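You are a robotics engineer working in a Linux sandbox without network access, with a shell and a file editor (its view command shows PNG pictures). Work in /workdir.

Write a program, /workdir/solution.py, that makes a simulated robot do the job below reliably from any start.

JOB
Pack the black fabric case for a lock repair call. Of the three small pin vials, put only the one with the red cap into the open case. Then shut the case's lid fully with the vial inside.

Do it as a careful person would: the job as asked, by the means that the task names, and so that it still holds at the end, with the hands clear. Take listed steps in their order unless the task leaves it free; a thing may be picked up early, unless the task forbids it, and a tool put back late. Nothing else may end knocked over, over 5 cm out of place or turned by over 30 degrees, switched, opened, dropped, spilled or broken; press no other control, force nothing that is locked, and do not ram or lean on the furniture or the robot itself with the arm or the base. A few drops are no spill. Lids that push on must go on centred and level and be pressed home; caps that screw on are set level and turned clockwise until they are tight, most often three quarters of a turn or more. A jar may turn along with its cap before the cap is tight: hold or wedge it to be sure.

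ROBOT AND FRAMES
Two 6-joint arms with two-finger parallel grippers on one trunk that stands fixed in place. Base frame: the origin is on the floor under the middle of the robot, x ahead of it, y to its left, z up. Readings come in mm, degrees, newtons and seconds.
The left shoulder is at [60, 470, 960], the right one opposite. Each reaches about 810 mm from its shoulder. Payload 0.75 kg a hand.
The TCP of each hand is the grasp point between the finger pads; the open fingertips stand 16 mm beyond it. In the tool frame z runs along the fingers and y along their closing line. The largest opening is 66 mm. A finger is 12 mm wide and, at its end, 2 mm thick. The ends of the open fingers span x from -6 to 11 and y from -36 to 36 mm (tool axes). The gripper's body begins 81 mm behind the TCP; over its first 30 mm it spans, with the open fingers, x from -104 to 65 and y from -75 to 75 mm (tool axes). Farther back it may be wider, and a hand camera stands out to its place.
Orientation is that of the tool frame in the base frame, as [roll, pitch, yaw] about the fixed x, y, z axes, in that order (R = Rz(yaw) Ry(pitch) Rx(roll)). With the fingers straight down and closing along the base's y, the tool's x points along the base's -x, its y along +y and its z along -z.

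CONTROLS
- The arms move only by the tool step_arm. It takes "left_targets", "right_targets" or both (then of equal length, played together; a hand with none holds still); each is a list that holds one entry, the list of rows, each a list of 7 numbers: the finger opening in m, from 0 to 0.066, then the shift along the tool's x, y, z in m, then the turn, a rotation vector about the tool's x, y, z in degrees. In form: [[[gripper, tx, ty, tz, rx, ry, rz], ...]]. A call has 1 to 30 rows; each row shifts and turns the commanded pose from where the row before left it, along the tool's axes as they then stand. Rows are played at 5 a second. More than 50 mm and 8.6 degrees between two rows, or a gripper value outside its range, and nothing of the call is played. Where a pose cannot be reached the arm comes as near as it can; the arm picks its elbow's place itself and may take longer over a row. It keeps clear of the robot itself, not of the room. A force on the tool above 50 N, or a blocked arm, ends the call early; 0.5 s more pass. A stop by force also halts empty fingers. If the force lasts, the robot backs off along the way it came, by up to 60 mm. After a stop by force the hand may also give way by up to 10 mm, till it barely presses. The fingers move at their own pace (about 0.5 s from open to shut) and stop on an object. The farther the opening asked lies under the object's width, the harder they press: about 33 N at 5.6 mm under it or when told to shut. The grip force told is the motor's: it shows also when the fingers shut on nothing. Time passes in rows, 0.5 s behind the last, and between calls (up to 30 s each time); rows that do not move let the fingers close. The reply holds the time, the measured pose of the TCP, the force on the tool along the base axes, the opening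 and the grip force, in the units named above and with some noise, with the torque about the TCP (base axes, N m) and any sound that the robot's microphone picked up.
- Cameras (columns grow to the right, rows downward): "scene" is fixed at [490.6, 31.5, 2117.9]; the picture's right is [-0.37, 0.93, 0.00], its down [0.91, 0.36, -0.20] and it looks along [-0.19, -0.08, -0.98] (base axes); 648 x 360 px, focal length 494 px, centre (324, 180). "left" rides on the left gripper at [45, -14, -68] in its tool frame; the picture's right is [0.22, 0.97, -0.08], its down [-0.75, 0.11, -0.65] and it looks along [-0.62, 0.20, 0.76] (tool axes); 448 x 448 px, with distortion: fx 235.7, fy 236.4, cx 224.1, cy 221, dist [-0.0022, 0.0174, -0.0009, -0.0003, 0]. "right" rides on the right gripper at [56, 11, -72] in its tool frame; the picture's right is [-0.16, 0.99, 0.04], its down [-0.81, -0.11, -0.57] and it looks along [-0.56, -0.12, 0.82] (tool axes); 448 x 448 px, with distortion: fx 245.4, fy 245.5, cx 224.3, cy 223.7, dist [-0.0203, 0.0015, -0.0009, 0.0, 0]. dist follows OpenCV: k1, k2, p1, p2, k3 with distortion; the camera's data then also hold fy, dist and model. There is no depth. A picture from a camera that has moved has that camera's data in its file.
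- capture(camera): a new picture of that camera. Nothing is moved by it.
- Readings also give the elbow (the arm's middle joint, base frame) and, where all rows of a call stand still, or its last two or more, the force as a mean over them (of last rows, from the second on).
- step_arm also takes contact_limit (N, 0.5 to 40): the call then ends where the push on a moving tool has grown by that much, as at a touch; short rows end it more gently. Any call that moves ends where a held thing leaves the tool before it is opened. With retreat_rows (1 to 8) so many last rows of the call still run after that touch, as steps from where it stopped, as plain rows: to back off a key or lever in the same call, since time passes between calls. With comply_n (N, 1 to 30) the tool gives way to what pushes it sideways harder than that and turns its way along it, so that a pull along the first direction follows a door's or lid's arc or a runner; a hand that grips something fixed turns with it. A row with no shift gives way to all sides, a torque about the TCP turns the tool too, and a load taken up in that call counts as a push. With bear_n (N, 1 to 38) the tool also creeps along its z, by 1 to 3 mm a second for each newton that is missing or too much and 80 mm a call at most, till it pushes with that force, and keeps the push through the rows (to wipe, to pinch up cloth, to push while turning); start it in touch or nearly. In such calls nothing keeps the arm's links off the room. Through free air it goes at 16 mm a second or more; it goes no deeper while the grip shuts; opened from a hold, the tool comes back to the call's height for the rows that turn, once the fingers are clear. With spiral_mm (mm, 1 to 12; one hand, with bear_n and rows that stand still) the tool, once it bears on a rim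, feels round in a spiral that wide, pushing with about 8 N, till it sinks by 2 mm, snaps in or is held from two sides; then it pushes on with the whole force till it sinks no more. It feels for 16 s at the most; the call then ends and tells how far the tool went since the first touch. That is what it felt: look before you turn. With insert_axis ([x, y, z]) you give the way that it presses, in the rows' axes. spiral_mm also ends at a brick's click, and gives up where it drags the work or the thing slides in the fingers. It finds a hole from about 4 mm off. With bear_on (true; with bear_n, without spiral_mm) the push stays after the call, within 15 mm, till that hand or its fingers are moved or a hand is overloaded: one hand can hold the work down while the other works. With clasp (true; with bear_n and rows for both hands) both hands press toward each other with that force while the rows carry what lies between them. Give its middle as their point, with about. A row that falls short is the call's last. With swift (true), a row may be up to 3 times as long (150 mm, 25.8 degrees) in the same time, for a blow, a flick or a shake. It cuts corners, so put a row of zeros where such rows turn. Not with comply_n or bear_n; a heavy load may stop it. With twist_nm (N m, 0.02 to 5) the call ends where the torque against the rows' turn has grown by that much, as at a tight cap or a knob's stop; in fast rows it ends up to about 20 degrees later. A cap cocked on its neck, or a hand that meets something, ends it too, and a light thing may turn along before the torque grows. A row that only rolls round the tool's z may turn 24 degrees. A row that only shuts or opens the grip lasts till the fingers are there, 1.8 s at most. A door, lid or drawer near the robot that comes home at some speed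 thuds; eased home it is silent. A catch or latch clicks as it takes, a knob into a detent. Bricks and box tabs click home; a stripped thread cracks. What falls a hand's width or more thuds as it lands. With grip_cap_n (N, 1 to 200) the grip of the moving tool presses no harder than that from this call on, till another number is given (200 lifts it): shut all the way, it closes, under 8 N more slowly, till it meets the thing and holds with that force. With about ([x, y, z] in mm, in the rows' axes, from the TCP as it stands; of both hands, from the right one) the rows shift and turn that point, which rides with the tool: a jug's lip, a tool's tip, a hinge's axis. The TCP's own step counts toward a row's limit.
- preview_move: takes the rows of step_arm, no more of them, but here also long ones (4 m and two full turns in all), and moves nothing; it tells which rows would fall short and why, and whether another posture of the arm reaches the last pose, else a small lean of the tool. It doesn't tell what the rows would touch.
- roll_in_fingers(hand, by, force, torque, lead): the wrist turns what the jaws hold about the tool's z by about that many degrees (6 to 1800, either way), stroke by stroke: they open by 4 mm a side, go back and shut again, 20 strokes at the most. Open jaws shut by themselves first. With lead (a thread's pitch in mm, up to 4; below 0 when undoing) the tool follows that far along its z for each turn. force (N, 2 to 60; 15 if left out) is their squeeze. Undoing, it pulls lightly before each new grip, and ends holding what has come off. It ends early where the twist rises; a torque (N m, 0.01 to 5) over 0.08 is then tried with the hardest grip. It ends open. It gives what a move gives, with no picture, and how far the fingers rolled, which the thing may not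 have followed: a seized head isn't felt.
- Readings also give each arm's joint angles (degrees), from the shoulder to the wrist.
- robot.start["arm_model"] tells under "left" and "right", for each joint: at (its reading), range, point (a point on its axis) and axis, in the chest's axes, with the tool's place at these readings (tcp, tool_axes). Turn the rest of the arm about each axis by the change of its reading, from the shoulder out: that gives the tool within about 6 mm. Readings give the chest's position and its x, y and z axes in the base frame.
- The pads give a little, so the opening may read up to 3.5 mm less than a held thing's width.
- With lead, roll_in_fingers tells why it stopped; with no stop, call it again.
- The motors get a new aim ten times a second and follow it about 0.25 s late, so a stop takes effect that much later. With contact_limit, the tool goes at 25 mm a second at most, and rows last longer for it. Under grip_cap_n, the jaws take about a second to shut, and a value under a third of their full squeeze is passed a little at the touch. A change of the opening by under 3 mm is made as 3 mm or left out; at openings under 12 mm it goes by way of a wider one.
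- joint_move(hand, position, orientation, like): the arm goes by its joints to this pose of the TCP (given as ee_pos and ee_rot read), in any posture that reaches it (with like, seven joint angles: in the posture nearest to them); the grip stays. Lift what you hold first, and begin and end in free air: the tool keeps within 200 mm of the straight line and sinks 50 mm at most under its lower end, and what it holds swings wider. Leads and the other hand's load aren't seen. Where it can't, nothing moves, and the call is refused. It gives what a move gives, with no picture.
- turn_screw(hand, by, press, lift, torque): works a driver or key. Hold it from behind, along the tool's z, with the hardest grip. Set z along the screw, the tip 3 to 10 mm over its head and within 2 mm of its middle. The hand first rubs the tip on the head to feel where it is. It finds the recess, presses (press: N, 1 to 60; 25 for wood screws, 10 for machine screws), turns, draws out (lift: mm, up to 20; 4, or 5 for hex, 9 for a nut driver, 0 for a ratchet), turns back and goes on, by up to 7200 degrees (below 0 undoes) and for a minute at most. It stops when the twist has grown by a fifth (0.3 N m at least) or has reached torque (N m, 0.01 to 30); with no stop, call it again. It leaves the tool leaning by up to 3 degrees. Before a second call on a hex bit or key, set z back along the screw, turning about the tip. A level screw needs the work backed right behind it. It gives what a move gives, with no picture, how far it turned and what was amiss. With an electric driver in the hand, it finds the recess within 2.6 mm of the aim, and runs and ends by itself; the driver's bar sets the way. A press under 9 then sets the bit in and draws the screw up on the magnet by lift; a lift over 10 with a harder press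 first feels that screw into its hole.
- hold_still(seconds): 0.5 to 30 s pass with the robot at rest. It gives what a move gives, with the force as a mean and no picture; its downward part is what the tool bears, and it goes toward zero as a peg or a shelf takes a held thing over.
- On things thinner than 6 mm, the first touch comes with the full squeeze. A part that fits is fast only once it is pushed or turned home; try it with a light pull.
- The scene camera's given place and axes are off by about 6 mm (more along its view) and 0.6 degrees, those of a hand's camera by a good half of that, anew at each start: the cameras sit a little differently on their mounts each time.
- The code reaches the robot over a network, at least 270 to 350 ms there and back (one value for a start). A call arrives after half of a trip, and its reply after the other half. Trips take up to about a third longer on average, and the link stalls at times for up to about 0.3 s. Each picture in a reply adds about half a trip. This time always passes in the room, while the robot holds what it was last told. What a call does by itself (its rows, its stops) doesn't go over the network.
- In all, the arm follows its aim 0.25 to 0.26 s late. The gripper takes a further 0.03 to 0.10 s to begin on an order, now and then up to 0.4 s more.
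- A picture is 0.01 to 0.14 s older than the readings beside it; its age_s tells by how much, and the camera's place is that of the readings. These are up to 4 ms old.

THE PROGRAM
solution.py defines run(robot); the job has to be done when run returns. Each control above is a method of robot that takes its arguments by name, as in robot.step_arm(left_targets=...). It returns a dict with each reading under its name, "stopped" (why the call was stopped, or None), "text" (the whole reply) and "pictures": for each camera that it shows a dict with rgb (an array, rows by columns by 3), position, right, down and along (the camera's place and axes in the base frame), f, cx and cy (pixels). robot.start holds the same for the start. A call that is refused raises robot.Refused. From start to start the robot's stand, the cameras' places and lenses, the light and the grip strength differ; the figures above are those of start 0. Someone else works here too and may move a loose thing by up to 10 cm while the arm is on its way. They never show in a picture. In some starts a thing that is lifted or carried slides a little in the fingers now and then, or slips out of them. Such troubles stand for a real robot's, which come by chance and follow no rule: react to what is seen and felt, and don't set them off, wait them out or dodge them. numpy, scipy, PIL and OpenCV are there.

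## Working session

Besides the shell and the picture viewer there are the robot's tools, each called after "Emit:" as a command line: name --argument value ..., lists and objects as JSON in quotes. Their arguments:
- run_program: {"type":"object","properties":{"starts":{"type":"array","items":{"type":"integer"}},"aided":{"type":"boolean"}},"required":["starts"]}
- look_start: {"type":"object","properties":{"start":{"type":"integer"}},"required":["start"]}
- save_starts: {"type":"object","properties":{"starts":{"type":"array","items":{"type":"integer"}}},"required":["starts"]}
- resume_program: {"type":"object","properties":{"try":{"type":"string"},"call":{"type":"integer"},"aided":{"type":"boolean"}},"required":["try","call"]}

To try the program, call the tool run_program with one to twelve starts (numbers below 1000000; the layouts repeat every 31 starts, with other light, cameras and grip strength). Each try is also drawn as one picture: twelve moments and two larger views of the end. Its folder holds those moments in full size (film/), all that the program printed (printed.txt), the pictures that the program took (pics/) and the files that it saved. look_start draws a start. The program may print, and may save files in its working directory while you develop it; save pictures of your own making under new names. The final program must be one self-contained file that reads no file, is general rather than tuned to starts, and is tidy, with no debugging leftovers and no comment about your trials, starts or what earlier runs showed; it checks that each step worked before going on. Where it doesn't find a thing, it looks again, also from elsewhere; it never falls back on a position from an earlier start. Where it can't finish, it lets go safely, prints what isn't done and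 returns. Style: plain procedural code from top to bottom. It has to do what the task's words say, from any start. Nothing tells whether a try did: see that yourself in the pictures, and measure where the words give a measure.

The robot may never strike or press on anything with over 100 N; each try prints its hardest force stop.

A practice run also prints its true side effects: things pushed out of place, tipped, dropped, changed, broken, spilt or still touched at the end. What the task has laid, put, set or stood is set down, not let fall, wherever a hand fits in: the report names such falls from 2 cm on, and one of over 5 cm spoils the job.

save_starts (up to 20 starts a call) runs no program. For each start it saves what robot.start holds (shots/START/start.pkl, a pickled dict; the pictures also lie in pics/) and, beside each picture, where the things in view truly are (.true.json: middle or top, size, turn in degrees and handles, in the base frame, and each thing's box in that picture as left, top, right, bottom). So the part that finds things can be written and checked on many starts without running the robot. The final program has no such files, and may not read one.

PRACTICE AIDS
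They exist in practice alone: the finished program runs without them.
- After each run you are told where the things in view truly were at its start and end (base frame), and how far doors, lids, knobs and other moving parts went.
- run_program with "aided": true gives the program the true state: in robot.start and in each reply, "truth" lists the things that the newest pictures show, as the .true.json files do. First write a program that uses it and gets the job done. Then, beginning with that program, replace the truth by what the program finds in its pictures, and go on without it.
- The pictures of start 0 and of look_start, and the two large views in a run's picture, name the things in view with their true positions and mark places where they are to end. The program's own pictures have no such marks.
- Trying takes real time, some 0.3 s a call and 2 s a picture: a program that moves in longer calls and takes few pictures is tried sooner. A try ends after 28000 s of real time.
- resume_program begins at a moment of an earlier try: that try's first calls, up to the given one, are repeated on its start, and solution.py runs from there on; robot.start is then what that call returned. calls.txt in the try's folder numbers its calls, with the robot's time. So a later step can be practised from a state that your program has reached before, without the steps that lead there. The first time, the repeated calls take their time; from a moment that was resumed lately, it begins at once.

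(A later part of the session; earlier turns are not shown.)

```bash
cd /workdir && wc -l src/*.py && cat src/p1.py src/p2.py
```

```text
  154 src/p1.py
  218 src/p2.py
  126 src/p3.py
  314 src/p4.py
  124 src/p5.py
  287 src/p6.py
 1223 total
"""Put the red-capped pin vial into the black case, then shut the case's lid.

Lengths are in mm, angles in degrees, and poses are 4 x 4 matrices in the base frame.
"""
from types import SimpleNamespace

import cv2
import numpy as np
from scipy import fft, ndimage
from scipy.optimize import least_squares, minimize
from scipy.spatial.transform import Rotation

X, Y, Z = np.eye(3)
SIDES = ("left", "right")

# The cart's top: half sizes of the mat, and the blue rim round it.
MAT = (216, 325)
RIM_WIDTH, RIM_HEIGHT = 10, 12

# The case: its origin is under the tray's middle, x runs along the hinge and y toward it.
CASE = (140, 98)
CORNER, WALL, FLOOR, BRIM = 35, 8, 12, 42
HINGE = np.array([0, 98, 43])
LID, CHAMFER = 37, 10
LID_HELD, LID_LEFT = 45, 22     # the lid is gripped down to the first angle, and guided down to the second

# A vial: its origin is its middle and z points to the cap. Its size is measured, from these guesses.
VIAL_WIDTH, VIAL_LENGTH = 23, 41
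CAP_HEIGHT, BODY_WIDTH = 0.35, 0.86     # as parts of the cap's width
BASE_LENGTH = 0.3                       # the brass-coloured end below the label, as a part of the length
RED, BRASS = (-0.6, 0.34), (0.42, 0.95)  # hues: 0 is red and 1 is yellow

# The hand, in the tool frame: the ends of the fingers, and where their pads hold a vial.
OPEN, FINGERTIP = 66, 16
TIP_EDGES = (0, 10)
PINCH = np.array([4.5, 0, 6])


class Setback(Exception):
    """A step did not work; the text says what was seen or felt."""


# ---------------------------------------------------------------- geometry

def unit(v):
    return v / np.linalg.norm(v, axis=-1, keepdims=True)


def heading(v):
    return np.degrees(np.arctan2(v[1], v[0]))


def distance(a, b):
    """The distance between two places as seen from above."""
    return np.linalg.norm((a - b)[:2])


def shift(*offset):
    offset = np.asarray(offset[0] if len(offset) == 1 else offset, float)
    pose = np.tile(np.eye(4), offset.shape[:-1] + (1, 1))
    pose[..., :3, 3] = offset
    return pose


def turn(axis, degrees=1.0):
    vector = np.multiply.outer(degrees, axis)
    pose = shift(np.zeros(vector.shape))
    pose[..., :3, :3] = Rotation.from_rotvec(vector.reshape(-1, 3), degrees=True).as_matrix().reshape(vector.shape + (3,))
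    return pose


def pointing(origin, z, x_hint):
    """The pose at origin with its z along z and its x as near to x_hint as can be."""
    pose = shift(origin)
    y = unit(np.cross(z, x_hint))
    pose[:3, :3] = np.column_stack([np.cross(y, unit(z)), y, unit(z)])
    return pose


def moved(pose, points):
    return points @ np.swapaxes(pose[..., :3, :3], -1, -2) + pose[..., None, :3, 3]


def local(pose, points):
    return (points - pose[:3, 3]) @ pose[:3, :3]


def step_between(a, b):
    """The shift and the rotation vector that lead from pose a to pose b, in a's axes."""
    step = np.linalg.inv(a) @ b
    return step[:3, 3], Rotation.from_matrix(step[:3, :3]).as_rotvec(degrees=True)


def lid_pose(case_pose, angle):
    """The lid's frame: its origin is the middle of its opening and z leads out through its top."""
    return case_pose @ shift(HINGE) @ turn(X, -np.asarray(angle, float)) @ shift(0, -CASE[1], 0)


def outline(half, corner, inset, z, spacing=8):
    """Points along a rounded rectangle drawn in by inset, and the directions in which it runs."""
    radius, corners = max(corner - inset, 0.5), []
    for k, signs in enumerate(((1, 1), (-1, 1), (-1, -1), (1, -1))):
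        arc = np.radians(90 * k + np.linspace(0, 90, 7))
        corners.append(np.multiply(signs, np.subtract(half, inset + radius)) + radius * np.column_stack([np.cos(arc), np.sin(arc)]))
    points, along = spread(np.vstack(corners), spacing)
    return np.column_stack([points, np.full(len(points), z)]), np.column_stack([along, np.zeros(len(along))])


def spread(corners, spacing):
    """Evenly spaced points round a closed polygon, and the directions of its sides there."""
    sides = np.roll(corners, -1, axis=0) - corners
    lengths = np.linalg.norm(sides, axis=1)
    ends = np.cumsum(lengths)
    at = np.arange(spacing / 2, ends[-1], spacing)
    k = np.searchsorted(ends, at)
    along = sides[k] / lengths[k, None]
    return corners[k] + along * (at - ends[k] + lengths[k])[:, None], along


def solid(a, b):
    """Signed distance to the region where both of two signed distances are negative."""
    return np.hypot(np.maximum(a, 0), np.maximum(b, 0)) + np.minimum(np.maximum(a, b), 0)


def outside(points, half, corner=0):
    """How far the points lie outside a rounded rectangle, seen from above."""
    return solid(abs(points[..., 0]) - half[0] + corner, abs(points[..., 1]) - half[1] + corner) - corner


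def tray_distance(case, points):
    """Distance to the tray's wall."""
    p = local(case.pose, points)
    return solid(abs(outside(p, CASE, CORNER) + WALL / 2) - WALL / 2, p[..., 2] - BRIM)


def lid_distance(case, points):
    p = local(lid_pose(case.pose, case.lid), points)
    edge = outside(p, CASE, CORNER)
    wall = solid(abs(edge + WALL / 2) - WALL / 2, abs(p[..., 2] - (LID - CHAMFER) / 2) - (LID - CHAMFER) / 2)
    return np.minimum(wall, solid(edge + CHAMFER / 2, abs(p[..., 2] - LID + CHAMFER / 2) - CHAMFER / 2))


def climb(score, start, steps):
    """The nearby maximum of score: its value and its place."""
    start = np.asarray(start, float)
    best = minimize(lambda u: -score(start + u * steps), np.zeros(len(start)), method="Nelder-Mead",
                    options=dict(initial_simplex=np.eye(len(start) + 1, len(start), -1), xatol=0.05, fatol=1e-3))
    return -best.fun, start + best.x * steps


def best_of(maxima):
    return max(maxima, key=lambda found: found[0])


# ---------------------------------------------------------------- seeing

def as_view(picture):
    """A picture without distortion or colour cast, with its camera's lens and pose."""
    lens = np.array([[picture["f"], 0, picture["cx"]], [0, picture.get("fy", picture["f"]), picture["cy"]], [0, 0, 1.0]])
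    rgb = np.asarray(picture["rgb"], np.float32)
    if picture.get("dist") is not None:
        rgb = cv2.undistort(rgb, lens, np.array(picture["dist"], float))
    rgb = rgb / np.median((rgb + 1) / (rgb.mean(axis=2, keepdims=True) + 1), axis=(0, 1))
    pose = pointing(picture["position"], np.array(picture["along"], float), np.array(picture["right"], float))
    return SimpleNamespace(rgb=rgb, lens=lens, pose=pose, shade=np.log(cv2.GaussianBlur(rgb.max(axis=2), (0, 0), 0.8) + 8))


def project(view, points):
    p = local(view.pose, points) @ view.lens.T
    return p[..., :2] / np.maximum(p[..., 2:], 1)


def on_level(view, pixels, z):
    """Where the pixels' lines of sight meet the height z."""
    rays = np.insert(np.asarray(pixels, float), 2, 1, axis=-1) @ (view.pose[:3, :3] @ np.linalg.inv(view.lens)).T
    return view.pose[:3, 3] + rays * (z - view.pose[2, 3]) / np.minimum(rays[..., 2:], -1e-3)


def sample(image, pixels):
    return ndimage.map_coordinates(image, [pixels[..., 1], pixels[..., 0]], order=1)


def slopes(shade, faint=0):
    """Toward where the picture gets brighter, as complex numbers whose size is near 1 at a clear edge.

    An edge is clear if it is well above both the picture's grain and the slope called faint.
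    """
    down, across = np.gradient(shade)
    slope = across + 1j * down
    return slope / np.hypot(abs(slope), max(faint, 2.5 * np.median(abs(slope[slope != 0]))))


def contrast(field, pixels, along):
    """The slopes on an outline; their real part lies across it and is positive where its inside is the brighter."""
    return sample(field, pixels) / (unit(along) @ [-1j, 1])


def edge_contrast(view, field, points, along):
    pixels = project(view, points)
    return contrast(field, pixels, project(view, points + along) - pixels)


def grid(*ticks):
    return np.stack(np.meshgrid(*ticks), axis=-1).reshape(-1, len(ticks))


def from_above(view, image, middle, reach, cell):
    """The image laid on the level plane through middle (x along its rows), and its cells' places."""
    ticks = np.arange(-reach, reach, cell)
    places = middle + np.stack(np.broadcast_arrays(ticks, ticks[:, None], 0), axis=-1)
    return sample(image, project(view, places)), places


def best_match(field, places, points, weights, yaws):
    """Slide and turn a pattern of weighted points over a field seen from above; gives the best x, y and yaw.

    Complex weights are directions, which turn with the pattern.
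    """
    size, cell = len(field), places[0, 1, 0] - places[0, 0, 0]
    spectrum, found = fft.fft2(field.astype(np.complex64)), []
    for yaw in yaws:
        pattern = np.zeros((size, size), np.complex64)
        at = np.round(moved(turn(Z, yaw), points) / cell).astype(int) % size
        np.add.at(pattern, (at[:, 1], at[:, 0]), weights * (np.exp(1j * np.radians(yaw)) if np.iscomplexobj(weights) else 1))
        match = fft.ifft2(spectrum * fft.fft2(pattern).conj()).real
        peak = np.unravel_index(match.argmax(), match.shape)
        found.append((match[peak], *places[peak][:2], yaw))
    return max(found)[1:]


def find_cart(view, rough_height):
    """The pose of the mat's middle, from the blue rim, with x pointing away from the robot; or None."""
    red, green, blue = np.moveaxis(cv2.GaussianBlur(view.rgb, (0, 0), 0.8), 2, 0)
    blueness = np.clip((blue - red) / (red + green + blue + 30) - 0.03, 0, 0.2) / 0.2
    rim, along = outline(MAT, 0, -RIM_WIDTH / 2, RIM_HEIGHT)
    inward = np.cross(Z, along)
    middle = on_level(view, view.lens[:2, 2], rough_height + RIM_HEIGHT)
    field, places = from_above(view, cv2.GaussianBlur(blueness, (0, 0), 1.5), middle, 960, 6)
    x, y, yaw = best_match(field, places, np.vstack([rim, rim + 25 * inward]), np.repeat([1, -1], len(rim)), np.arange(-90, 90, 1.5))

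    def score(v):
        pose = shift(v[:3]) @ turn(Z, v[3])
        return np.mean(sample(blueness, project(view, moved(pose, rim))) - sample(blueness, project(view, moved(pose, rim + 8 * inward))))

    fit, v = climb(score, [x, y, rough_height, yaw], [4, 4, 10, 1])
    return shift(v[:3]) @ turn(Z, v[3]) if fit > 0.12 else None


def edges(*outlines):
    """Points, directions and signs of outlines (inset, z, sign) of the case; +1 is brighter inside, -1 darker."""
    parts = [(*outline(CASE, CORNER, inset, z), sign) for inset, z, sign in outlines]
    return SimpleNamespace(points=np.vstack([part[0] for part in parts]), along=np.vstack([part[1] for part in parts]),
                           signs=np.concatenate([np.full(len(part[0]), part[2]) for part in parts]))


# From above, the tray's brim is a bright ring and the lid's chamfer a dark one.
BRIM_EDGES = edges((0, BRIM, 1), (WALL, BRIM, -1))
LID_EDGES = edges((0, 0, 0), (WALL, 0, 0), (0, LID - CHAMFER, -1), (CHAMFER, LID, 1))


def in_sight(view, case, points):
    """Which of the points the lid doesn't hide."""
    sight = points[:, None] + unit(view.pose[:3, 3] - points)[:, None] * np.arange(4, 240, 5)[:, None]
    return lid_distance(case, sight).min(axis=1) > -0.5


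def fit_case(view, cart, guesses):
    """The case's pose and its lid's angle that fit the edges of brim and lid best, from guesses (x, y, yaw, lid)."""
    field = slopes(view.shade)

    def placed(v):
        return SimpleNamespace(pose=shift(v[0], v[1], cart[2, 3]) @ turn(Z, v[2]), lid=np.clip(v[3], 0, 115))

    def parts(v):
        case = placed(v)
        return (case.pose, BRIM_EDGES), (lid_pose(case.pose, case.lid), LID_EDGES)

    def shown(v):
        return [in_sight(view, placed(v), moved(pose, part.points)) for pose, part in parts(v)]

    def score(v, seen):
        brim, lid = (edge_contrast(view, field, moved(pose, part.points), part.along @ pose[:3, :3].T) * keep
                     for (pose, part), keep in zip(parts(v), seen))
        upward = max(np.cos(np.radians(placed(v).lid)), 0)
        return (brim.real @ BRIM_EDGES.signs + upward * lid.real @ LID_EDGES.signs + 0.6 * np.sum(lid ** 2).real) / len(brim)

    guesses = sorted(guesses, key=lambda v: -score(v, shown(v)))[:5]
    fit, v = best_of(climb(lambda v, seen=shown(guess): score(v, seen), guess, [2, 2, 1, 2]) for guess in guesses)
    case = placed(v)
    case.fit = fit
    return case


def follow_case(view, cart, last, lids, reach):
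    """The case, if it has slid by no more than reach since it was last seen and its lid is at about one of these angles."""
    places = moved(last.pose, grid([-5, 0, 5], np.arange(-reach, reach + 1, 3), [0]))[:, :2]
    angles = grid(heading(last.pose[:3, 0]) + np.arange(-reach, reach + 1, 12) / 6, lids)
    return fit_case(view, cart, [(*place, *both) for place in places for both in angles])


def find_case(view, cart, last=None):
    """The case anywhere on the cart; or None. Only a lid that has been lowered since it was last seen is sought near shut."""
    def matched(part, height):
        shade, places = from_above(view, view.shade, cart[:3, 3] + height * Z, 400, 2.5)
        wanted = outside(local(cart, places), MAT) < -2
        if last is not None:
            wanted &= outside(local(last.pose, places), CASE) < 130
        field = ndimage.gaussian_filter(slopes(shade) * wanted, 0.7)
        return best_match(field, places, part.points, part.signs * (part.along[:, :2] @ [1j, -1]), yaws)

    yaws = np.arange(-90, 90, 1.5) if last is None else heading(last.pose[:3, 0]) + np.arange(-36, 37, 1.5)
    x, y, yaw = matched(BRIM_EDGES, BRIM)
    half_turns = (0, 180) if last is None else (0,)
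    found = [fit_case(view, cart, [(x, y, yaw + half_turn, lid) for half_turn in half_turns for lid in range(40, 116, 3)])]
    if last is not None and last.lid < 90:
        shut = matched(LID_EDGES, HINGE[2] + LID - CHAMFER / 2)
        found += [fit_case(view, cart, [(*shut, lid) for lid in (2, 12, 25)]),
                  follow_case(view, cart, last, np.arange(2, last.lid + 14, 4), 6)]
        found[-1].fit += 0.2
    elif last is not None:
        found.append(follow_case(view, cart, last, [last.lid], 6))
    case = max(found, key=lambda case: case.fit)
    find_case.last = case.fit, [round(c.fit, 2) for c in found]
    return case if case.fit > 0.45 else None


def find_lid(view, guess):
    """The pose of the raised lid, near guess, from its dark shape seen end on; or None."""
    eye = local(guess, view.pose[:3, 3])
    corner = np.array([np.sign(eye[0]) * (CASE[0] - 10), 10 - CASE[1], LID / 2])
    sight = pointing(corner, corner - eye, Z)

    def placed(v):
        return guess @ shift(moved(sight, v[None, :3])[0]) @ turn(v[3:]) @ shift(-corner)

    def score(v, field):
        points = moved(placed(v), LID_EDGES.points)
        pixels = project(view, points[local(view.pose, points)[:, 2] > 20]).astype(np.float32)
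        darkness = -contrast(field, *spread(cv2.convexHull(pixels, clockwise=True)[:, 0], 2)).real.sum() / 200
        return darkness * (1 - 0.01 * np.sum((v / [20, 15, 15, 4, 3, 3]) ** 2))

    def refined(v):
        for field in fields:
            fit, v = climb(lambda v: score(v, field), v, [2, 4, 8, 2, 2, 2])
        return fit, v

    fields = [slopes(ndimage.gaussian_filter(view.shade, blur), faint=0.3 / (blur + 1)) for blur in (6, 3, 1)]
    guesses = grid(np.arange(-60, 61, 6.0), [-24, -8, 8, 24], [-25, 0, 25], np.arange(-10, 11, 5), [-5, 0, 5], [0])
    fit, v = best_of(map(refined, sorted(guesses, key=lambda v: -score(v, fields[0]))[:6]))
    find_lid.last = fit, v
    return placed(v) if fit > 0.45 else None


def camera_offset(view, field):
    """How far a hand's camera sits from its given place, from the outline of the open fingers.

    The view's pose is in the tool frame.
    """
    corners = np.array([[15.3, 44.2, -9.7], [10.5, 32.4, 15.3], [0.6, 32.4, 15.3], [-7.2, 32.4, -23.7]])
    sides = np.diff(corners, axis=0)
    points = (corners[:-1, None] + sides[:, None] * np.linspace(0.1, 0.9, 14)[:, None]).reshape(-1, 3)
    along = np.repeat(unit(sides), 14, axis=0)
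    points, along = np.vstack([points, points * [1, -1, 1]]), np.vstack([along, along * [-1, 1, -1]])

    def score(offset, field):
        darkness = -edge_contrast(view, field, points - offset[..., None, :], along).real.mean(axis=-1)
        return darkness * (1 - 0.0005 * np.sum(offset ** 2, axis=-1))

    guesses = grid(np.arange(-9, 9.1, 1.5), np.arange(-9, 9.1, 1.5), [-8, -4, 0, 4, 8]) @ view.pose[:3, :3].T
    guesses = guesses[np.argsort(-score(guesses, ndimage.gaussian_filter(field, 2)))[:4]]
    return best_of(climb(lambda offset: score(offset, field), guess, [1, 1, 1]) for guess in guesses)[1]
```

```bash
cd /workdir && cat src/p3.py
```

```text
RING = np.column_stack([np.cos(np.arange(24) * np.pi / 12), np.sin(np.arange(24) * np.pi / 12), np.zeros(24)])


def blobs(mask, least):
    """The pixels (column, row) of each patch of the mask that has at least so many."""
    labels, count = ndimage.label(mask, np.ones((3, 3)))
    sizes = np.bincount(labels.ravel())
    return [np.argwhere(labels == k)[:, ::-1] for k in range(1, count + 1) if sizes[k] >= least]


def vial_ends(view, hues, expected):
    """The pixels of each patch of these hues that is of a vial's size, largest first.

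    expected(pixel) gives the place of a vial that is seen there, or None where there can be none.
    """
    red, green, blue = np.moveaxis(view.rgb, 2, 0)
    excess = red - np.minimum(green, blue)
    excess *= (green - blue > hues[0] * excess) & (green - blue < hues[1] * excess)
    found = []
    for core in blobs(excess > np.maximum(0.33 * red, 14), 8):
        place = expected(core.mean(axis=0))
        if place is None:
            continue
        near = np.zeros(red.shape, np.uint8)
        near[core[:, 1], core[:, 0]] = 1
        mask = cv2.dilate(near, np.ones((5, 5))) & (excess > 0.45 * np.median(excess[core[:, 1], core[:, 0]]))
        if 40 < mask.sum() * (local(view.pose, place)[2] / view.lens[0, 0]) ** 2 < 1400:
            found.append(np.argwhere(mask)[:, ::-1])
    return sorted(found, key=len, reverse=True)


def vial_patches(view, cart):
    """The pixels of each bright or coloured thing on the mat."""
    rows, columns = np.indices(view.shade.shape)
    inset = -outside(local(cart, on_level(view, np.stack([columns, rows], axis=-1), cart[2, 3] + RIM_HEIGHT)), MAT)
    on_mat = inset > 0
    red, green, blue = np.moveaxis(view.rgb, 2, 0)
    ground = np.percentile(red[on_mat], 80) if on_mat.any() else 255
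    mask = (red > 1.7 * ground) | (red - blue > np.maximum(0.3 * red, 14)) | (blue - red > np.maximum(0.4 * blue, 20)) & (inset > 12)
    return blobs(ndimage.binary_closing(mask & on_mat, np.ones((3, 3))), 20)


def doubts(width=1.5, length=2.5, direction=40, level=12):
    return SimpleNamespace(width=width, length=length, direction=direction, level=level)


def fit_vial(view, guess, parts, doubt, level=None):
    """Fit the vial's pose and size to the outlines of its parts: the pixels of "cap", "base" or "whole".

    level is the height of what it rests on. doubt says how far the guess's width, length and
    direction, and that level, may be off.
    """
    extents = {name: (pixels @ RING[:, :2].T).max(axis=0) + 0.3 for name, pixels in parts.items()}
    scatter = 0.4 + 0.015 * np.sqrt(min(map(len, parts.values())))

    def shaped(v):
        return SimpleNamespace(pose=guess.pose @ shift(v[:3]) @ turn([v[3], v[4], 0]), width=guess.width + v[5], length=guess.length + v[6])

    def misfit(v):
        vial = shaped(v)
        axis, middle = vial.pose[:3, 2], vial.pose[:3, 3]
        rings = np.array([project(view, moved(vial.pose, RING * width * vial.width / 2 + z * Z)) @ RING[:, :2].T for width, z in (
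            (1, vial.length / 2), (1, vial.length / 2 - CAP_HEIGHT * vial.width),
            (BODY_WIDTH, (BASE_LENGTH - 0.5) * vial.length), (BODY_WIDTH, -vial.length / 2))])
        model = dict(cap=rings[:2], base=rings[2:], whole=rings)
        gaps = np.concatenate([model[name].max(axis=(0, 1)) - extent for name, extent in extents.items()]) / scatter
        rules = [v[5] / doubt.width, v[6] / doubt.length, v[3] / doubt.direction, v[4] / doubt.direction]
        if level is not None and abs(guess.pose[2, 2]) > 0.7:
            rules += [(middle[2] - level - vial.length / 2) / doubt.level, axis[0] / 0.07, axis[1] / 0.07]
        elif level is not None:
            rules += [(middle[2] - level - 0.47 * vial.width) / doubt.level, axis[2] / 0.07]
        return np.concatenate([0.5 * gaps / (1 + (gaps / 2) ** 2) ** 0.3, rules])

    best = least_squares(misfit, np.zeros(7), x_scale=[2, 2, 2, 3, 3, 1, 1], max_nfev=60)
    vial = shaped(best.x)
    vial.misfit = best.cost
    return vial


def find_vial(view, cart, level, size, doubt, standing=None):
    """The red-capped vial as it lies or stands on the cart at about this level; or None."""
    def expected(pixel):
        place = on_level(view, pixel, level + (0.9 * size.length if standing else size.width / 2))
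        return place if outside(local(cart, place), MAT) < 25 else None

    caps = vial_ends(view, RED, expected)
    if not caps:
        return None
    cap, middle = caps[0], caps[0].mean(axis=0)
    head = on_level(view, middle, level + size.width / 2)

    def from_head(pixels):
        return np.linalg.norm(on_level(view, pixels, head[2]) - head, axis=1)

    patch = min(vial_patches(view, cart) + [cap], key=lambda patch: (np.linalg.norm(patch - middle, axis=1).min() > 3, -len(patch)))
    bases = [base for base in vial_ends(view, BRASS, expected) if from_head(base).mean() < 1.3 * size.length]
    fits = []
    for rest in [patch[from_head(patch) < 90]] + bases[:2]:
        whole = np.vstack([cap, rest])
        axis = unit(head - on_level(view, whole.mean(axis=0), head[2]) + 0.01 * X)
        poses = {False: pointing(head - 0.4 * size.length * axis, axis, Z),
                 True: shift(on_level(view, middle, level + 0.9 * size.length) - 0.4 * size.length * Z)}
        fits += [fit_vial(view, SimpleNamespace(pose=pose, width=size.width, length=size.length), dict(cap=cap, whole=whole), doubt, level)
                 for upright, pose in poses.items() if standing in (None, upright)]
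    return min(fits, key=lambda vial: vial.misfit)


def find_held_vial(view, guess):
    """The vial in the other hand, near guess, from as much of its cap and base as the fingers leave in sight; or None."""
    middle = guess.pose[:3, 3]
    scale = view.lens[0, 0] / local(view.pose, middle)[2]
    caps, bases = (vial_ends(view, hues, lambda pixel: middle if np.linalg.norm(pixel - project(view, middle)) < 90 * scale else None)[:3]
                   for hues in (RED, BRASS))
    exact = doubts(width=0.01, length=0.01, direction=4)
    choices = [dict(cap=cap, base=base) for cap in caps for base in bases] + [dict(cap=cap) for cap in caps] + [dict(base=base) for base in bases]
    best, least = None, 60
    for parts in choices:
        vial = fit_vial(view, guess, parts, exact)
        cost = vial.misfit + 20 * (2 - len(parts)) + (np.linalg.norm(vial.pose[:3, 3] - middle) / 15) ** 2
        if DEBUG: print('   ', list(parts), local(view.pose, vial.pose[:3, 3]).round(1), step_between(guess.pose, vial.pose)[1].round(), round(vial.misfit, 1), round(cost, 1))
        if cost < least:
            best, least = vial, cost
            vial.parts = parts
    return best

DEBUG = False
```

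```bash
cd /workdir && cat src/p4.py
```

```text
# ---------------------------------------------------------------- planning

# Joints are kept as: swing, rise of the upper arm, rise of the forearm, roll, bend and spin of the wrist.
TOOL_ON_WRIST = pointing([0, 0, 0], X, -Z)
SIDE_ON = pointing([0, 0, 0], -X, Z)    # a tool that points at the z axis and closes across it
BOTH_WAYS = turn(Z, [0, 180])

# The hand as balls (x, y, z, radius) in the tool frame; a finger's y counts from its pad.
FINGER_BALLS = np.array([[5, 2, 12, 4], [4, 4, 2, 6.5], [4, 7, -12, 9], [2, 11, -30, 13], [0, 15, -50, 17], [0, 19, -72, 21]])
BODY_BALLS = np.array([[0, -52, -98, 24], [0, -18, -98, 27], [0, 18, -98, 27], [0, 52, -98, 24], [-82, 0, -105, 30],
                       [-42, 0, -118, 20], [0, 0, -140, 36], [0, 0, -175, 34], [0, 0, -205, 34]])
FINGERS = 2 * len(FINGER_BALLS)


def combined(*choices):
    """Every product of one pose from each of the choices."""
    poses = np.eye(4)
    for choice in choices:
        poses = poses.reshape(-1, 1, 4, 4) @ choice.reshape(1, -1, 4, 4)
    return poses.reshape(-1, 4, 4)


def arm_frames(arm, joints):
    """The poses of elbow, wrist and tool."""
    swing, upper, fore, roll, bend, spin = np.moveaxis(joints, -1, 0)
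    elbow = shift(arm.shoulder) @ turn(Z, swing) @ turn(Y, -upper) @ shift(arm.upper * X)
    wrist = elbow @ turn(Y, upper - fore) @ shift(arm.fore * X)
    return elbow, wrist, wrist @ turn(X, roll) @ turn(Y, bend) @ turn(X, spin) @ shift(arm.hand * X) @ TOOL_ON_WRIST


def joints_for(arm, poses):
    """The joints that reach the poses with the elbow up; a pose out of reach gives a straight arm."""
    x, y, z = np.moveaxis(poses[..., :3, 3] - arm.hand * poses[..., :3, 2] - arm.shoulder, -1, 0)
    span, rise = np.sqrt(x * x + y * y + z * z), np.arctan2(z, np.hypot(x, y))
    upper, fore = (np.degrees(rise + sign * np.arccos(np.clip((a * a + span * span - b * b) / (2 * a * span), -1, 1)))
                   for sign, a, b in ((1, arm.upper, arm.fore), (-1, arm.fore, arm.upper)))
    swing = np.degrees(np.arctan2(y, x))
    m = turn(Y, fore) @ turn(Z, -swing) @ poses @ TOOL_ON_WRIST.T
    wrist = np.degrees([np.arctan2(m[..., 1, 0], -m[..., 2, 0]), np.arccos(np.clip(m[..., 0, 0], -1, 1)),
                        np.arctan2(m[..., 0, 1], m[..., 0, 2])])
    return np.stack([swing, upper, fore, *wrist], axis=-1)


def slack(joints):
    """How many degrees the joints are from a limit, a straight arm or a straight wrist."""
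    swing, upper, fore, roll, bend, spin = np.moveaxis(joints, -1, 0)
    return np.min([135 - abs(swing), upper - 12, 170 - upper, upper - fore - 22, 158 - upper + fore,
                   170 - abs(roll), bend - 12, 124 - bend, 173 - abs(spin)], axis=0)


def hand_balls(arm, opening):
    finger = FINGER_BALLS + [0, opening / 2, 0, 0]
    camera = [*(arm.camera[:3, 3] - 10 * arm.camera[:3, 2]), 20]
    return np.vstack([finger, finger * [1, -1, 1, 1], BODY_BALLS, camera])


def arm_balls(arm, joints, opening):
    """The middles and radii of balls that cover the hand, fingers first, and the arm."""
    elbow, wrist, tool = arm_frames(arm, joints)
    hand = hand_balls(arm, opening)
    links = moved(wrist, np.outer([-0.17, -0.35, -0.55, -0.8], arm.fore * X)), moved(elbow, np.outer([0, -0.3], arm.upper * X))
    return np.concatenate([moved(tool, hand[:, :3]), *links], axis=-2), np.append(hand[:, 3], [32, 32, 32, 35, 45, 40])


def ball_gaps(middles, radii, others, other_radii):
    """From each ball to the nearest of the others."""
    squares = (middles ** 2).sum(axis=-1)[..., None] + (others ** 2).sum(axis=-1) - 2 * middles @ others.T
    return (np.sqrt(np.maximum(squares, 0)) - other_radii).min(axis=-1) - radii


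def clearance(job, arm, joints, opening, at_work=False, lid=True, partner=True):
    """The least gap between the arm and what is round it.

    Fingers at work are guided by sight and touch: they may meet the mat and come nearer to things.
    """
    middles, radii = arm_balls(arm, joints, opening)
    finger = at_work * (np.arange(len(radii)) < FINGERS)
    gaps = [np.full(middles.shape[:-1], 500.0)]
    if job.cart is not None:
        on_cart = local(job.cart, middles)
        rim = solid(abs(outside(on_cart, MAT) - RIM_WIDTH / 2) - RIM_WIDTH / 2, on_cart[..., 2] - RIM_HEIGHT)
        beyond = MAT[0] + 40 - on_cart[..., 0] + 1000 * (abs(on_cart[..., 1]) > 2 * MAT[1])
        gaps += [on_cart[..., 2] + 15 + 100 * finger, rim + 10, beyond]
    if job.case is not None:
        gaps.append(tray_distance(job.case, middles))
        if lid:
            gaps.append(lid_distance(job.case, middles))
    if len(job.others):
        gaps.append(ball_gaps(middles, 0, job.others, 22))
    if partner:
        other = other_arm(job, arm)
        gaps.append(ball_gaps(middles, 0, *arm_balls(other, joints_for(other, other.pose), other.opening)))
    return (np.min(gaps, axis=0) - radii + 10 * finger).min(axis=-1)


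def other_arm(job, arm):
    return job.arms[arm is job.arms[0]]


def rate(job, arm, courses, opening, **options):
    """For courses of poses (course, step, 4, 4): the least slack and the least gap along each."""
    joints = joints_for(arm, courses)
    ease = slack(joints).min(axis=-1) - 1000 * (abs(np.diff(joints, axis=-2)).max(axis=(-1, -2), initial=0) > 150)
    gap = np.full(len(courses), -1000.0)
    if (ease > 0).any():
        gap[ease > 0] = clearance(job, arm, joints[ease > 0], opening, at_work=True, **options).min(axis=-1)
    return ease, gap


def comfort(ease):
    return 0.8 * np.minimum(ease, 10) + 0.5 * np.minimum(ease, 22)


def staleness(job, poses):
    """How much the poses are like those that have been tried before, so that a new try goes another way."""
    likeness = 0
    for tried in job.tried:
        apart = np.sum((poses - tried)[..., :3, :] ** 2 / [0.3, 0.3, 0.3, 1600], axis=(-1, -2))
        likeness += np.exp(-apart)
    return 8 * likeness


def tilt_of(poses):
    """How far the tool leans from pointing straight down."""
    return np.degrees(np.arccos(np.clip(-poses[..., 2, 2], -1, 1)))


def turning(arm, poses):
    """How far the wrist has to turn from where it is."""
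    return abs(joints_for(arm, poses) - joints_for(arm, arm.pose))[..., 3:].sum(axis=-1)


def way_to(job, arm, goal):
    """Tool poses along a way through free air to goal; a held vial stays over the cart."""
    ends = joints_for(arm, np.array([arm.pose, goal]))
    at_ends = clearance(job, arm, ends, arm.opening)
    shares = np.array([np.interp(np.linspace(0, 3, 31), range(4), corner) for corner in np.eye(4)]).T

    def judge(vias):
        joints = shares @ np.concatenate([np.broadcast_to(ends[:1], vias[:, :1].shape), vias, np.broadcast_to(ends[1:], vias[:, :1].shape)], axis=1)
        tools = arm_frames(arm, joints)[2]
        places = tools[..., :3, 3]
        from_ends = np.linalg.norm(places[..., None, :] - places[:, None, [0, -1]], axis=-1)
        wanted_gap, wanted_slack = (at_ends + 0.25 * from_ends).min(axis=-1), (slack(ends) + 0.1 * from_ends).min(axis=-1)
        gaps = clearance(job, arm, joints, arm.opening)
        short = np.maximum(np.minimum(wanted_gap, 55) - gaps, 0) + 2 * np.maximum(np.minimum(wanted_slack, 10) - slack(joints), 0)
        if job.holder is arm:
            short += 0.3 * np.maximum(outside(local(job.cart, places), MAT) + 50, 0)
        length = np.linalg.norm(np.diff(places, axis=1), axis=-1).sum(axis=1) + abs(np.diff(joints, axis=1)).sum(axis=(1, 2))
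        return short.max(axis=1) + short.mean(axis=1) + 0.02 * length, gaps.min(axis=1), tools

    middle, scatter = np.linspace(*ends, 4)[1:3], np.tile([15.0, 20, 25, 12, 15, 12], (2, 1))
    best, chance = middle, np.random.default_rng(0)
    for _ in range(6):
        vias = np.concatenate([best[None], middle + scatter * chance.normal(size=(120, 2, 6))])
        cost, gaps, tools = judge(vias)
        order = np.argsort(cost)
        best, middle, scatter = vias[order[0]], vias[order[:12]].mean(axis=0), 0.3 * scatter + 0.6 * vias[order[:12]].std(axis=0)
    if gaps[order[0]] < min(8, *at_ends) - 4:
        raise Setback(f"the {arm.side} arm has no clear way")
    return tools[order[0]]


def grips_across(rounds, leans, offsets):
    """Tool poses in the vial's frame that close across it, leaning toward the cap and set off along it."""
    return combined(turn(Z, rounds), shift(np.outer(offsets, Z)), turn(Y, np.negative(leans)), SIDE_ON, BOTH_WAYS, shift(-PINCH))


def grips_by_ends(rounds):
    return combined(turn(Z, rounds), SIDE_ON, turn(Z, [90, -90]), shift(-PINCH))


def is_by_ends(grips):
    return abs(grips[..., 2, 1]) > 0.9


def is_standing(vial):
    return abs(vial.pose[2, 2]) > 0.7


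def resting_pose(vial, like=X):
    """The vial's pose set level: x is up if it lies, and toward like if it stands."""
    if is_standing(vial):
        return pointing(vial.pose[:3, 3], Z, like)
    return pointing(vial.pose[:3, 3], vial.pose[:3, 2] * [1, 1, 0], Z)


def plan_pick(job):
    """The arm, its grip in the vial's frame and a pose from which it comes in."""
    vial, leans = job.vial, np.arange(-40, 41, 10)
    if is_standing(vial):
        grips = grips_across(np.arange(0, 360, 15), [50, 60, 70, 80], [vial.length / 2 - 10])
    else:
        grips = np.vstack([grips_by_ends(leans), grips_across([0], leans, [0])])
    asides = np.vstack([[0, 0, 0], 25 * RING[::3]])
    grips, asides = np.repeat(grips, len(asides), axis=0), np.tile(asides, (len(grips), 1))
    held = resting_pose(vial) @ grips
    lowest = shift(np.outer(job.cart[2, 3] + FINGERTIP - held[:, 2, 3], Z)) @ held
    courses = np.stack([shift(asides) @ held @ shift(-75 * Z), held @ shift(-35 * Z), lowest], axis=1)
    plans = []
    for arm in job.arms:
        ease, gap = rate(job, arm, courses, OPEN)
        sight = -(held @ arm.camera)[:, 2, 2]
        worth = (np.minimum(gap, 35) + comfort(ease) + 30 * np.minimum(sight, 0.7) - 0.1 * tilt_of(held) - staleness(job, held)
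                 + 15 * is_by_ends(grips) - 0.02 * turning(arm, held) - 0.05 * np.linalg.norm(asides, axis=1))
        k = worth.argmax()
        plans.append(SimpleNamespace(arm=arm, grip=grips[k], pose=held[k], start=courses[k, 0], gap=gap[k], worth=worth[k], ease=ease[k]))
    plan = max(plans, key=lambda plan: plan.worth)
    if plan.gap < 0:
        raise Setback("neither hand can get at the vial")
    job.tried.append(plan.pose)
    return plan


def plan_set_down(job, arm, spots):
    """The best pose in which the arm rests its vial on one of the spots, with the gap round it on the way down."""
    vial, rounds = job.vial, np.arange(0, 360, 15)
    rests = np.vstack([combined(shift(vial.width / 2 * Z), turn(Z, rounds), turn(Y, 90), turn(Z, rounds)),
                       combined(shift(vial.length / 2 * Z), turn(Z, rounds))]) @ job.grip
    tips = moved(rests, np.array([[x, y, FINGERTIP] for x in TIP_EDGES for y in (-arm.width / 2 - 2, arm.width / 2 + 2)]))
    fall = np.maximum(-tips[..., 2].min(axis=1), 0)
    keep = (tilt_of(rests) < 55) & (fall < 9)
    poses, fall = combined(shift(spots), shift(np.outer(fall[keep], Z)) @ rests[keep]), np.tile(fall[keep], len(spots))
    if not len(poses):
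        return None
    ease, gap = rate(job, arm, shift(np.outer([75, 35, 0], Z)) @ poses[:, None], min(arm.width + 16, OPEN))
    worth = np.minimum(gap, 45) + comfort(ease) - fall - 0.1 * tilt_of(poses) - 0.02 * turning(arm, poses) - staleness(job, poses)
    k = worth.argmax()
    return SimpleNamespace(pose=poses[k], gap=gap[k], ease=ease[k]) if gap[k] > 0 else None


def tray_spots(job):
    return moved(job.case.pose, np.array([[x, y, FLOOR] for x in (-75, -40, 0) for y in (-35, -10, 15)]))


def plan_hand_over(job, giver, taker):
    """The giver's pose above the case, and the taker's grip in the vial's frame."""
    rounds = np.arange(0, 360, 15)
    across = grips_across(rounds, [-40, -20, 0, 20, 40], np.array([-1, 0, 1]) * (job.vial.length / 2 - 11))
    grips = np.vstack([across, grips_by_ends(rounds)])
    giving = hand_balls(giver, giver.width)
    gaps = []
    for opening, back in ((OPEN, 35), (OPEN, 0), (job.vial.width, 0)):
        taking = hand_balls(taker, opening)
        gap = ball_gaps(moved(grips @ shift(-back * Z), taking[:, :3]), taking[:, 3], moved(job.grip, giving[:, :3]), giving[:, 3])
        gaps.append(np.minimum(gap[:, :FINGERS].min(axis=1), gap[:, FINGERS:].min(axis=1) - 20))
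    merit = 2 * np.minimum(np.min(gaps, axis=0), 13) - 0.3 * abs((grips @ shift(PINCH))[:, 2, 3]) - 3 * abs(grips[:, 2, 2])
    chosen = np.argsort(-merit)[:48]
    grips, merit = grips[chosen], merit[chosen]

    spots = moved(job.case.pose, np.array([[x, y, z] for x in (-90, -20) for y in (30, 110) for z in (300, 350)]))
    yaws = heading(spots[0] - giver.shoulder) + np.arange(-45, 46, 15)
    offers = combined(shift(spots), turn(Z, yaws), turn(Y, [0, 20, 40]), TOOL_ON_WRIST, turn(Z, np.arange(0, 360, 30)))
    ease, gap = rate(job, giver, offers[:, None] @ shift(np.outer([0, -70], Z)), OPEN)
    value = np.minimum(gap, 50) + 0.7 * np.minimum(ease, 20) - 0.03 * turning(giver, offers) - 0.05 * offers[:, 2, 3]
    chosen = np.argsort(-value)[:500]
    offers, value = offers[chosen], value[chosen] - 1000 * (gap[chosen] < 15)

    takes = combined(offers @ np.linalg.inv(job.grip), grips)
    worth = np.add.outer(value, merit).ravel() + 0.7 * np.minimum(slack(joints_for(taker, takes)), 20) - 0.03 * turning(taker, takes)
    chosen = np.argsort(-worth)[:1500]
    ease, gap = rate(job, taker, takes[chosen, None] @ shift(np.outer([0, -35, -75], Z)), OPEN, partner=False)
    k = (worth[chosen] + np.minimum(gap, 50) + comfort(ease) - staleness(job, takes[chosen])).argmax()
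    offer, grip = divmod(chosen[k], len(grips))
    if gap[k] < 15 or value[offer] < -500:
        raise Setback("the hands cannot meet above the case")
    job.tried.append(takes[chosen[k]])
    return SimpleNamespace(offer=offers[offer], grip=grips[grip], merit=merit[grip], gap=gap[k], ease=ease[k])



def lid_course(case, grip):
    """Tool poses that turn the gripped lid down to LID_HELD, and those that guide it on between the open fingertips."""
    gripped = lid_pose(case.pose, np.linspace(case.lid, min(case.lid, LID_HELD), 9)) @ grip
    outward = np.sign(grip[0, 3]) * X
    guided = lid_pose(case.pose, np.linspace(min(case.lid, LID_HELD), LID_LEFT, 4)) @ shift(12 * outward) @ grip
    guided[:, :3, :3] = gripped[-1, :3, :3]
    return gripped, np.vstack([guided, shift([60 * case.pose[:3, :3] @ outward]) @ guided[-1]])


def plan_lid_grip(job):
    """The arm and its grip on one end of the lid, in the lid's frame, with the camera on the hinge's side."""
    grips = np.array([pointing([end * (CASE[0] - 18), y, LID / 2], -end * X * np.cos(lean) + Y * np.sin(lean), Y)
                      for end in (-1, 1) for y in (-10, -30) for lean in np.radians([-10, 0, 10, 20, 30])])
    starts = lid_pose(job.case.pose, job.case.lid) @ grips @ shift(-85 * Z)
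    courses = np.array([np.vstack([start[None], *lid_course(job.case, grip)]) for start, grip in zip(starts, grips)])
    plans = []
    for arm in job.arms:
        ease, gap = rate(job, arm, courses, OPEN, lid=False)
        worth = comfort(ease) + np.minimum(gap, 15) - 8 * abs(grips[:, 1, 2]) - 0.07 * grips[:, 1, 3] - staleness(job, starts)
        k = worth.argmax()
        plans.append(SimpleNamespace(arm=arm, grip=grips[k], start=starts[k], worth=worth[k], ease=ease[k], gap=gap[k]))
    plan = max(plans, key=lambda plan: plan.worth)
    if plan.gap < 0:
        raise Setback("neither hand can get at the lid")
    job.tried.append(plan.start)
    return plan


def plan_press(job):
    """The arm and the pose in which its shut fingers rest on the lid, near the catch."""
    spots = moved(lid_pose(job.case.pose, job.case.lid), np.array([[x, 36 - CASE[1], LID] for x in (-60, -30, 0)])) + FINGERTIP * Z
    plans = []
    for arm in job.arms:
        poses = combined(shift(spots), turn(Z, heading(spots[0] - arm.shoulder)), turn(Y, [90, 80, 70, 60]), TOOL_ON_WRIST)
        ease, gap = rate(job, arm, shift(np.outer([70, 0, -30], Z)) @ poses[:, None], 0, lid=False)
        worth = comfort(ease) - 0.3 * tilt_of(poses) + 0.05 * local(job.case.pose, poses[:, :3, 3])[:, 0]
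        k = worth.argmax()
        plans.append(SimpleNamespace(arm=arm, pose=poses[k], worth=worth[k], ease=ease[k]))
    plan = max(plans, key=lambda plan: plan.worth)
    if plan.ease < 0:
        raise Setback("neither hand can reach the top of the lid")
    return plan
```

```bash
cd /workdir && cat src/p5.py
```

```text
# ---------------------------------------------------------------- moving

def read(job, reply):
    """Take over the readings of a reply, and listen for the lid's catch."""
    for arm in job.arms:
        if arm.side + "_ee_pos" in reply:
            arm.pose = shift(reply[arm.side + "_ee_pos"])
            arm.pose[:3, :3] = Rotation.from_euler("xyz", reply[arm.side + "_ee_rot"], degrees=True).as_matrix()
            arm.width = reply[arm.side + "_grip_width"]
    job.clicked |= any("click" in line for line in reply["text"].splitlines() if line.startswith("heard"))
    return reply


def hand_view(arm, picture):
    """The view of a hand's camera, whose place is found anew from all its pictures of the open fingers."""
    view = as_view(picture)
    if arm.width > OPEN - 1.5:
        arm.finger_slopes.append(slopes(view.shade))
        in_tool = SimpleNamespace(lens=view.lens, pose=arm.camera)
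        arm.camera_offset = camera_offset(in_tool, np.mean(arm.finger_slopes, axis=0))
    view.pose = shift(arm.pose[:3, :3] @ arm.camera_offset) @ view.pose
    return view


def look(job, arm=None):
    """A new view from the arm's camera, or else from the scene camera."""
    camera = "scene" if arm is None else arm.side
    picture = read(job, job.robot.capture(camera=camera))["pictures"][camera]
    return as_view(picture) if arm is None else hand_view(arm, picture)


def lag_of(arm):
    """How far the tool is from its aim; a degree counts as 4 mm."""
    offset, twist = step_between(arm.aim, arm.pose)
    return max(np.linalg.norm(offset), 4 * np.linalg.norm(twist))


def play(job, arm, aims, **options):
    """One call that leads the arm through the aims; checks that it ran to its end and that no vial was lost."""
    steps = map(step_between, [arm.aim] + aims, aims)
    rows = [[arm.opening / 1000, *(offset / 1000).tolist(), *twist.tolist()] for offset, twist in steps]
    lag = lag_of(arm)
    reply = read(job, job.robot.step_arm(**{arm.side + "_targets": [rows]}, **options))
    trouble = reply["stopped"] or ("out of reach" in reply["text"] and "cannot reach its aim")
    arm.aim = arm.pose if trouble else aims[-1]
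    if not options and lag_of(arm) > max(50, lag + 5):
        trouble = "is held back"
    if job.holder is not None and job.holder.width < 10:
        job.holder = None
        raise Setback("the vial slipped out of the fingers")
    if trouble:
        raise Setback(f"the {arm.side} arm {trouble}")


def move(job, arm, poses, pace=25):
    """Lead the arm's aim through the poses, at most pace mm a row."""
    aims = [arm.aim]
    for pose in poses:
        start, (offset, twist) = aims[-1], step_between(aims[-1], pose)
        count = int(max(np.linalg.norm(offset) / pace, np.linalg.norm(twist) / 7)) + 1
        aims += [start @ shift(offset * k / count) @ turn(twist * k / count) for k in range(1, count + 1)]
    aims += [aims[-1]] * 2
    for first in range(1, len(aims), 30):
        play(job, arm, aims[first:first + 30])


def travel(job, arm, goal):
    move(job, arm, way_to(job, arm, goal)[1:], pace=35)


def settle(job, arm, goal, within=2.5):
    """Bring the measured pose to goal, which is near: the soft joints come to rest off their aim."""
    for _ in range(6):
        error = goal[:3, 3] - arm.pose[:3, 3]
        twist = step_between(arm.pose, goal)[1]
        twist *= np.linalg.norm(twist) > 3
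        if np.linalg.norm(error) < within and not twist.any():
            return
        move(job, arm, [shift(error) @ arm.aim @ turn(twist)], pace=10)


def set_fingers(job, arm, opening):
    arm.opening = opening
    move(job, arm, [arm.aim])


def bear_down(job, arm, force, lowest):
    """Creep straight down until the tool rests on something with that force, which has to be above lowest."""
    for _ in range(15):
        height = arm.pose[2, 3]
        play(job, arm, [arm.aim] * 10, bear_n=force, insert_axis=(-arm.pose[2, :3]).tolist())
        arm.aim = shift((arm.pose[2, 3] - arm.aim[2, 3]) * Z) @ arm.aim
        if height - arm.pose[2, 3] < 1.5:
            return
        if arm.pose[2, 3] < lowest:
            break
    raise Setback(f"the {arm.side} hand came to no rest on its way down")


def is_parked(arm):
    return np.linalg.norm((arm.pose - arm.home)[:3, 3]) < 40


def park(job, arm):
    if not is_parked(arm):
        travel(job, arm, arm.home)


def draw_back(job, arm):
    """Open an empty hand and take it out of the way; a hand that holds the vial stays over the cart."""
    if is_parked(arm):
        return
    if lag_of(arm) > 30:
        move(job, arm, [shift(12 * Z) @ arm.pose], pace=12)
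    if arm is not job.holder:
        set_fingers(job, arm, OPEN)
    steps = np.outer([20, 40, 60], Z)
    courses = np.array([arm.aim @ shift(-steps), shift(steps) @ arm.aim])
    ease, gap = rate(job, arm, courses, arm.opening)
    if clearance(job, arm, joints_for(arm, arm.pose), arm.opening) < 45 and ease.max() > 0:
        move(job, arm, courses[(gap + [5, 0]).argmax()], pace=12)
    if arm is not job.holder:
        park(job, arm)
```

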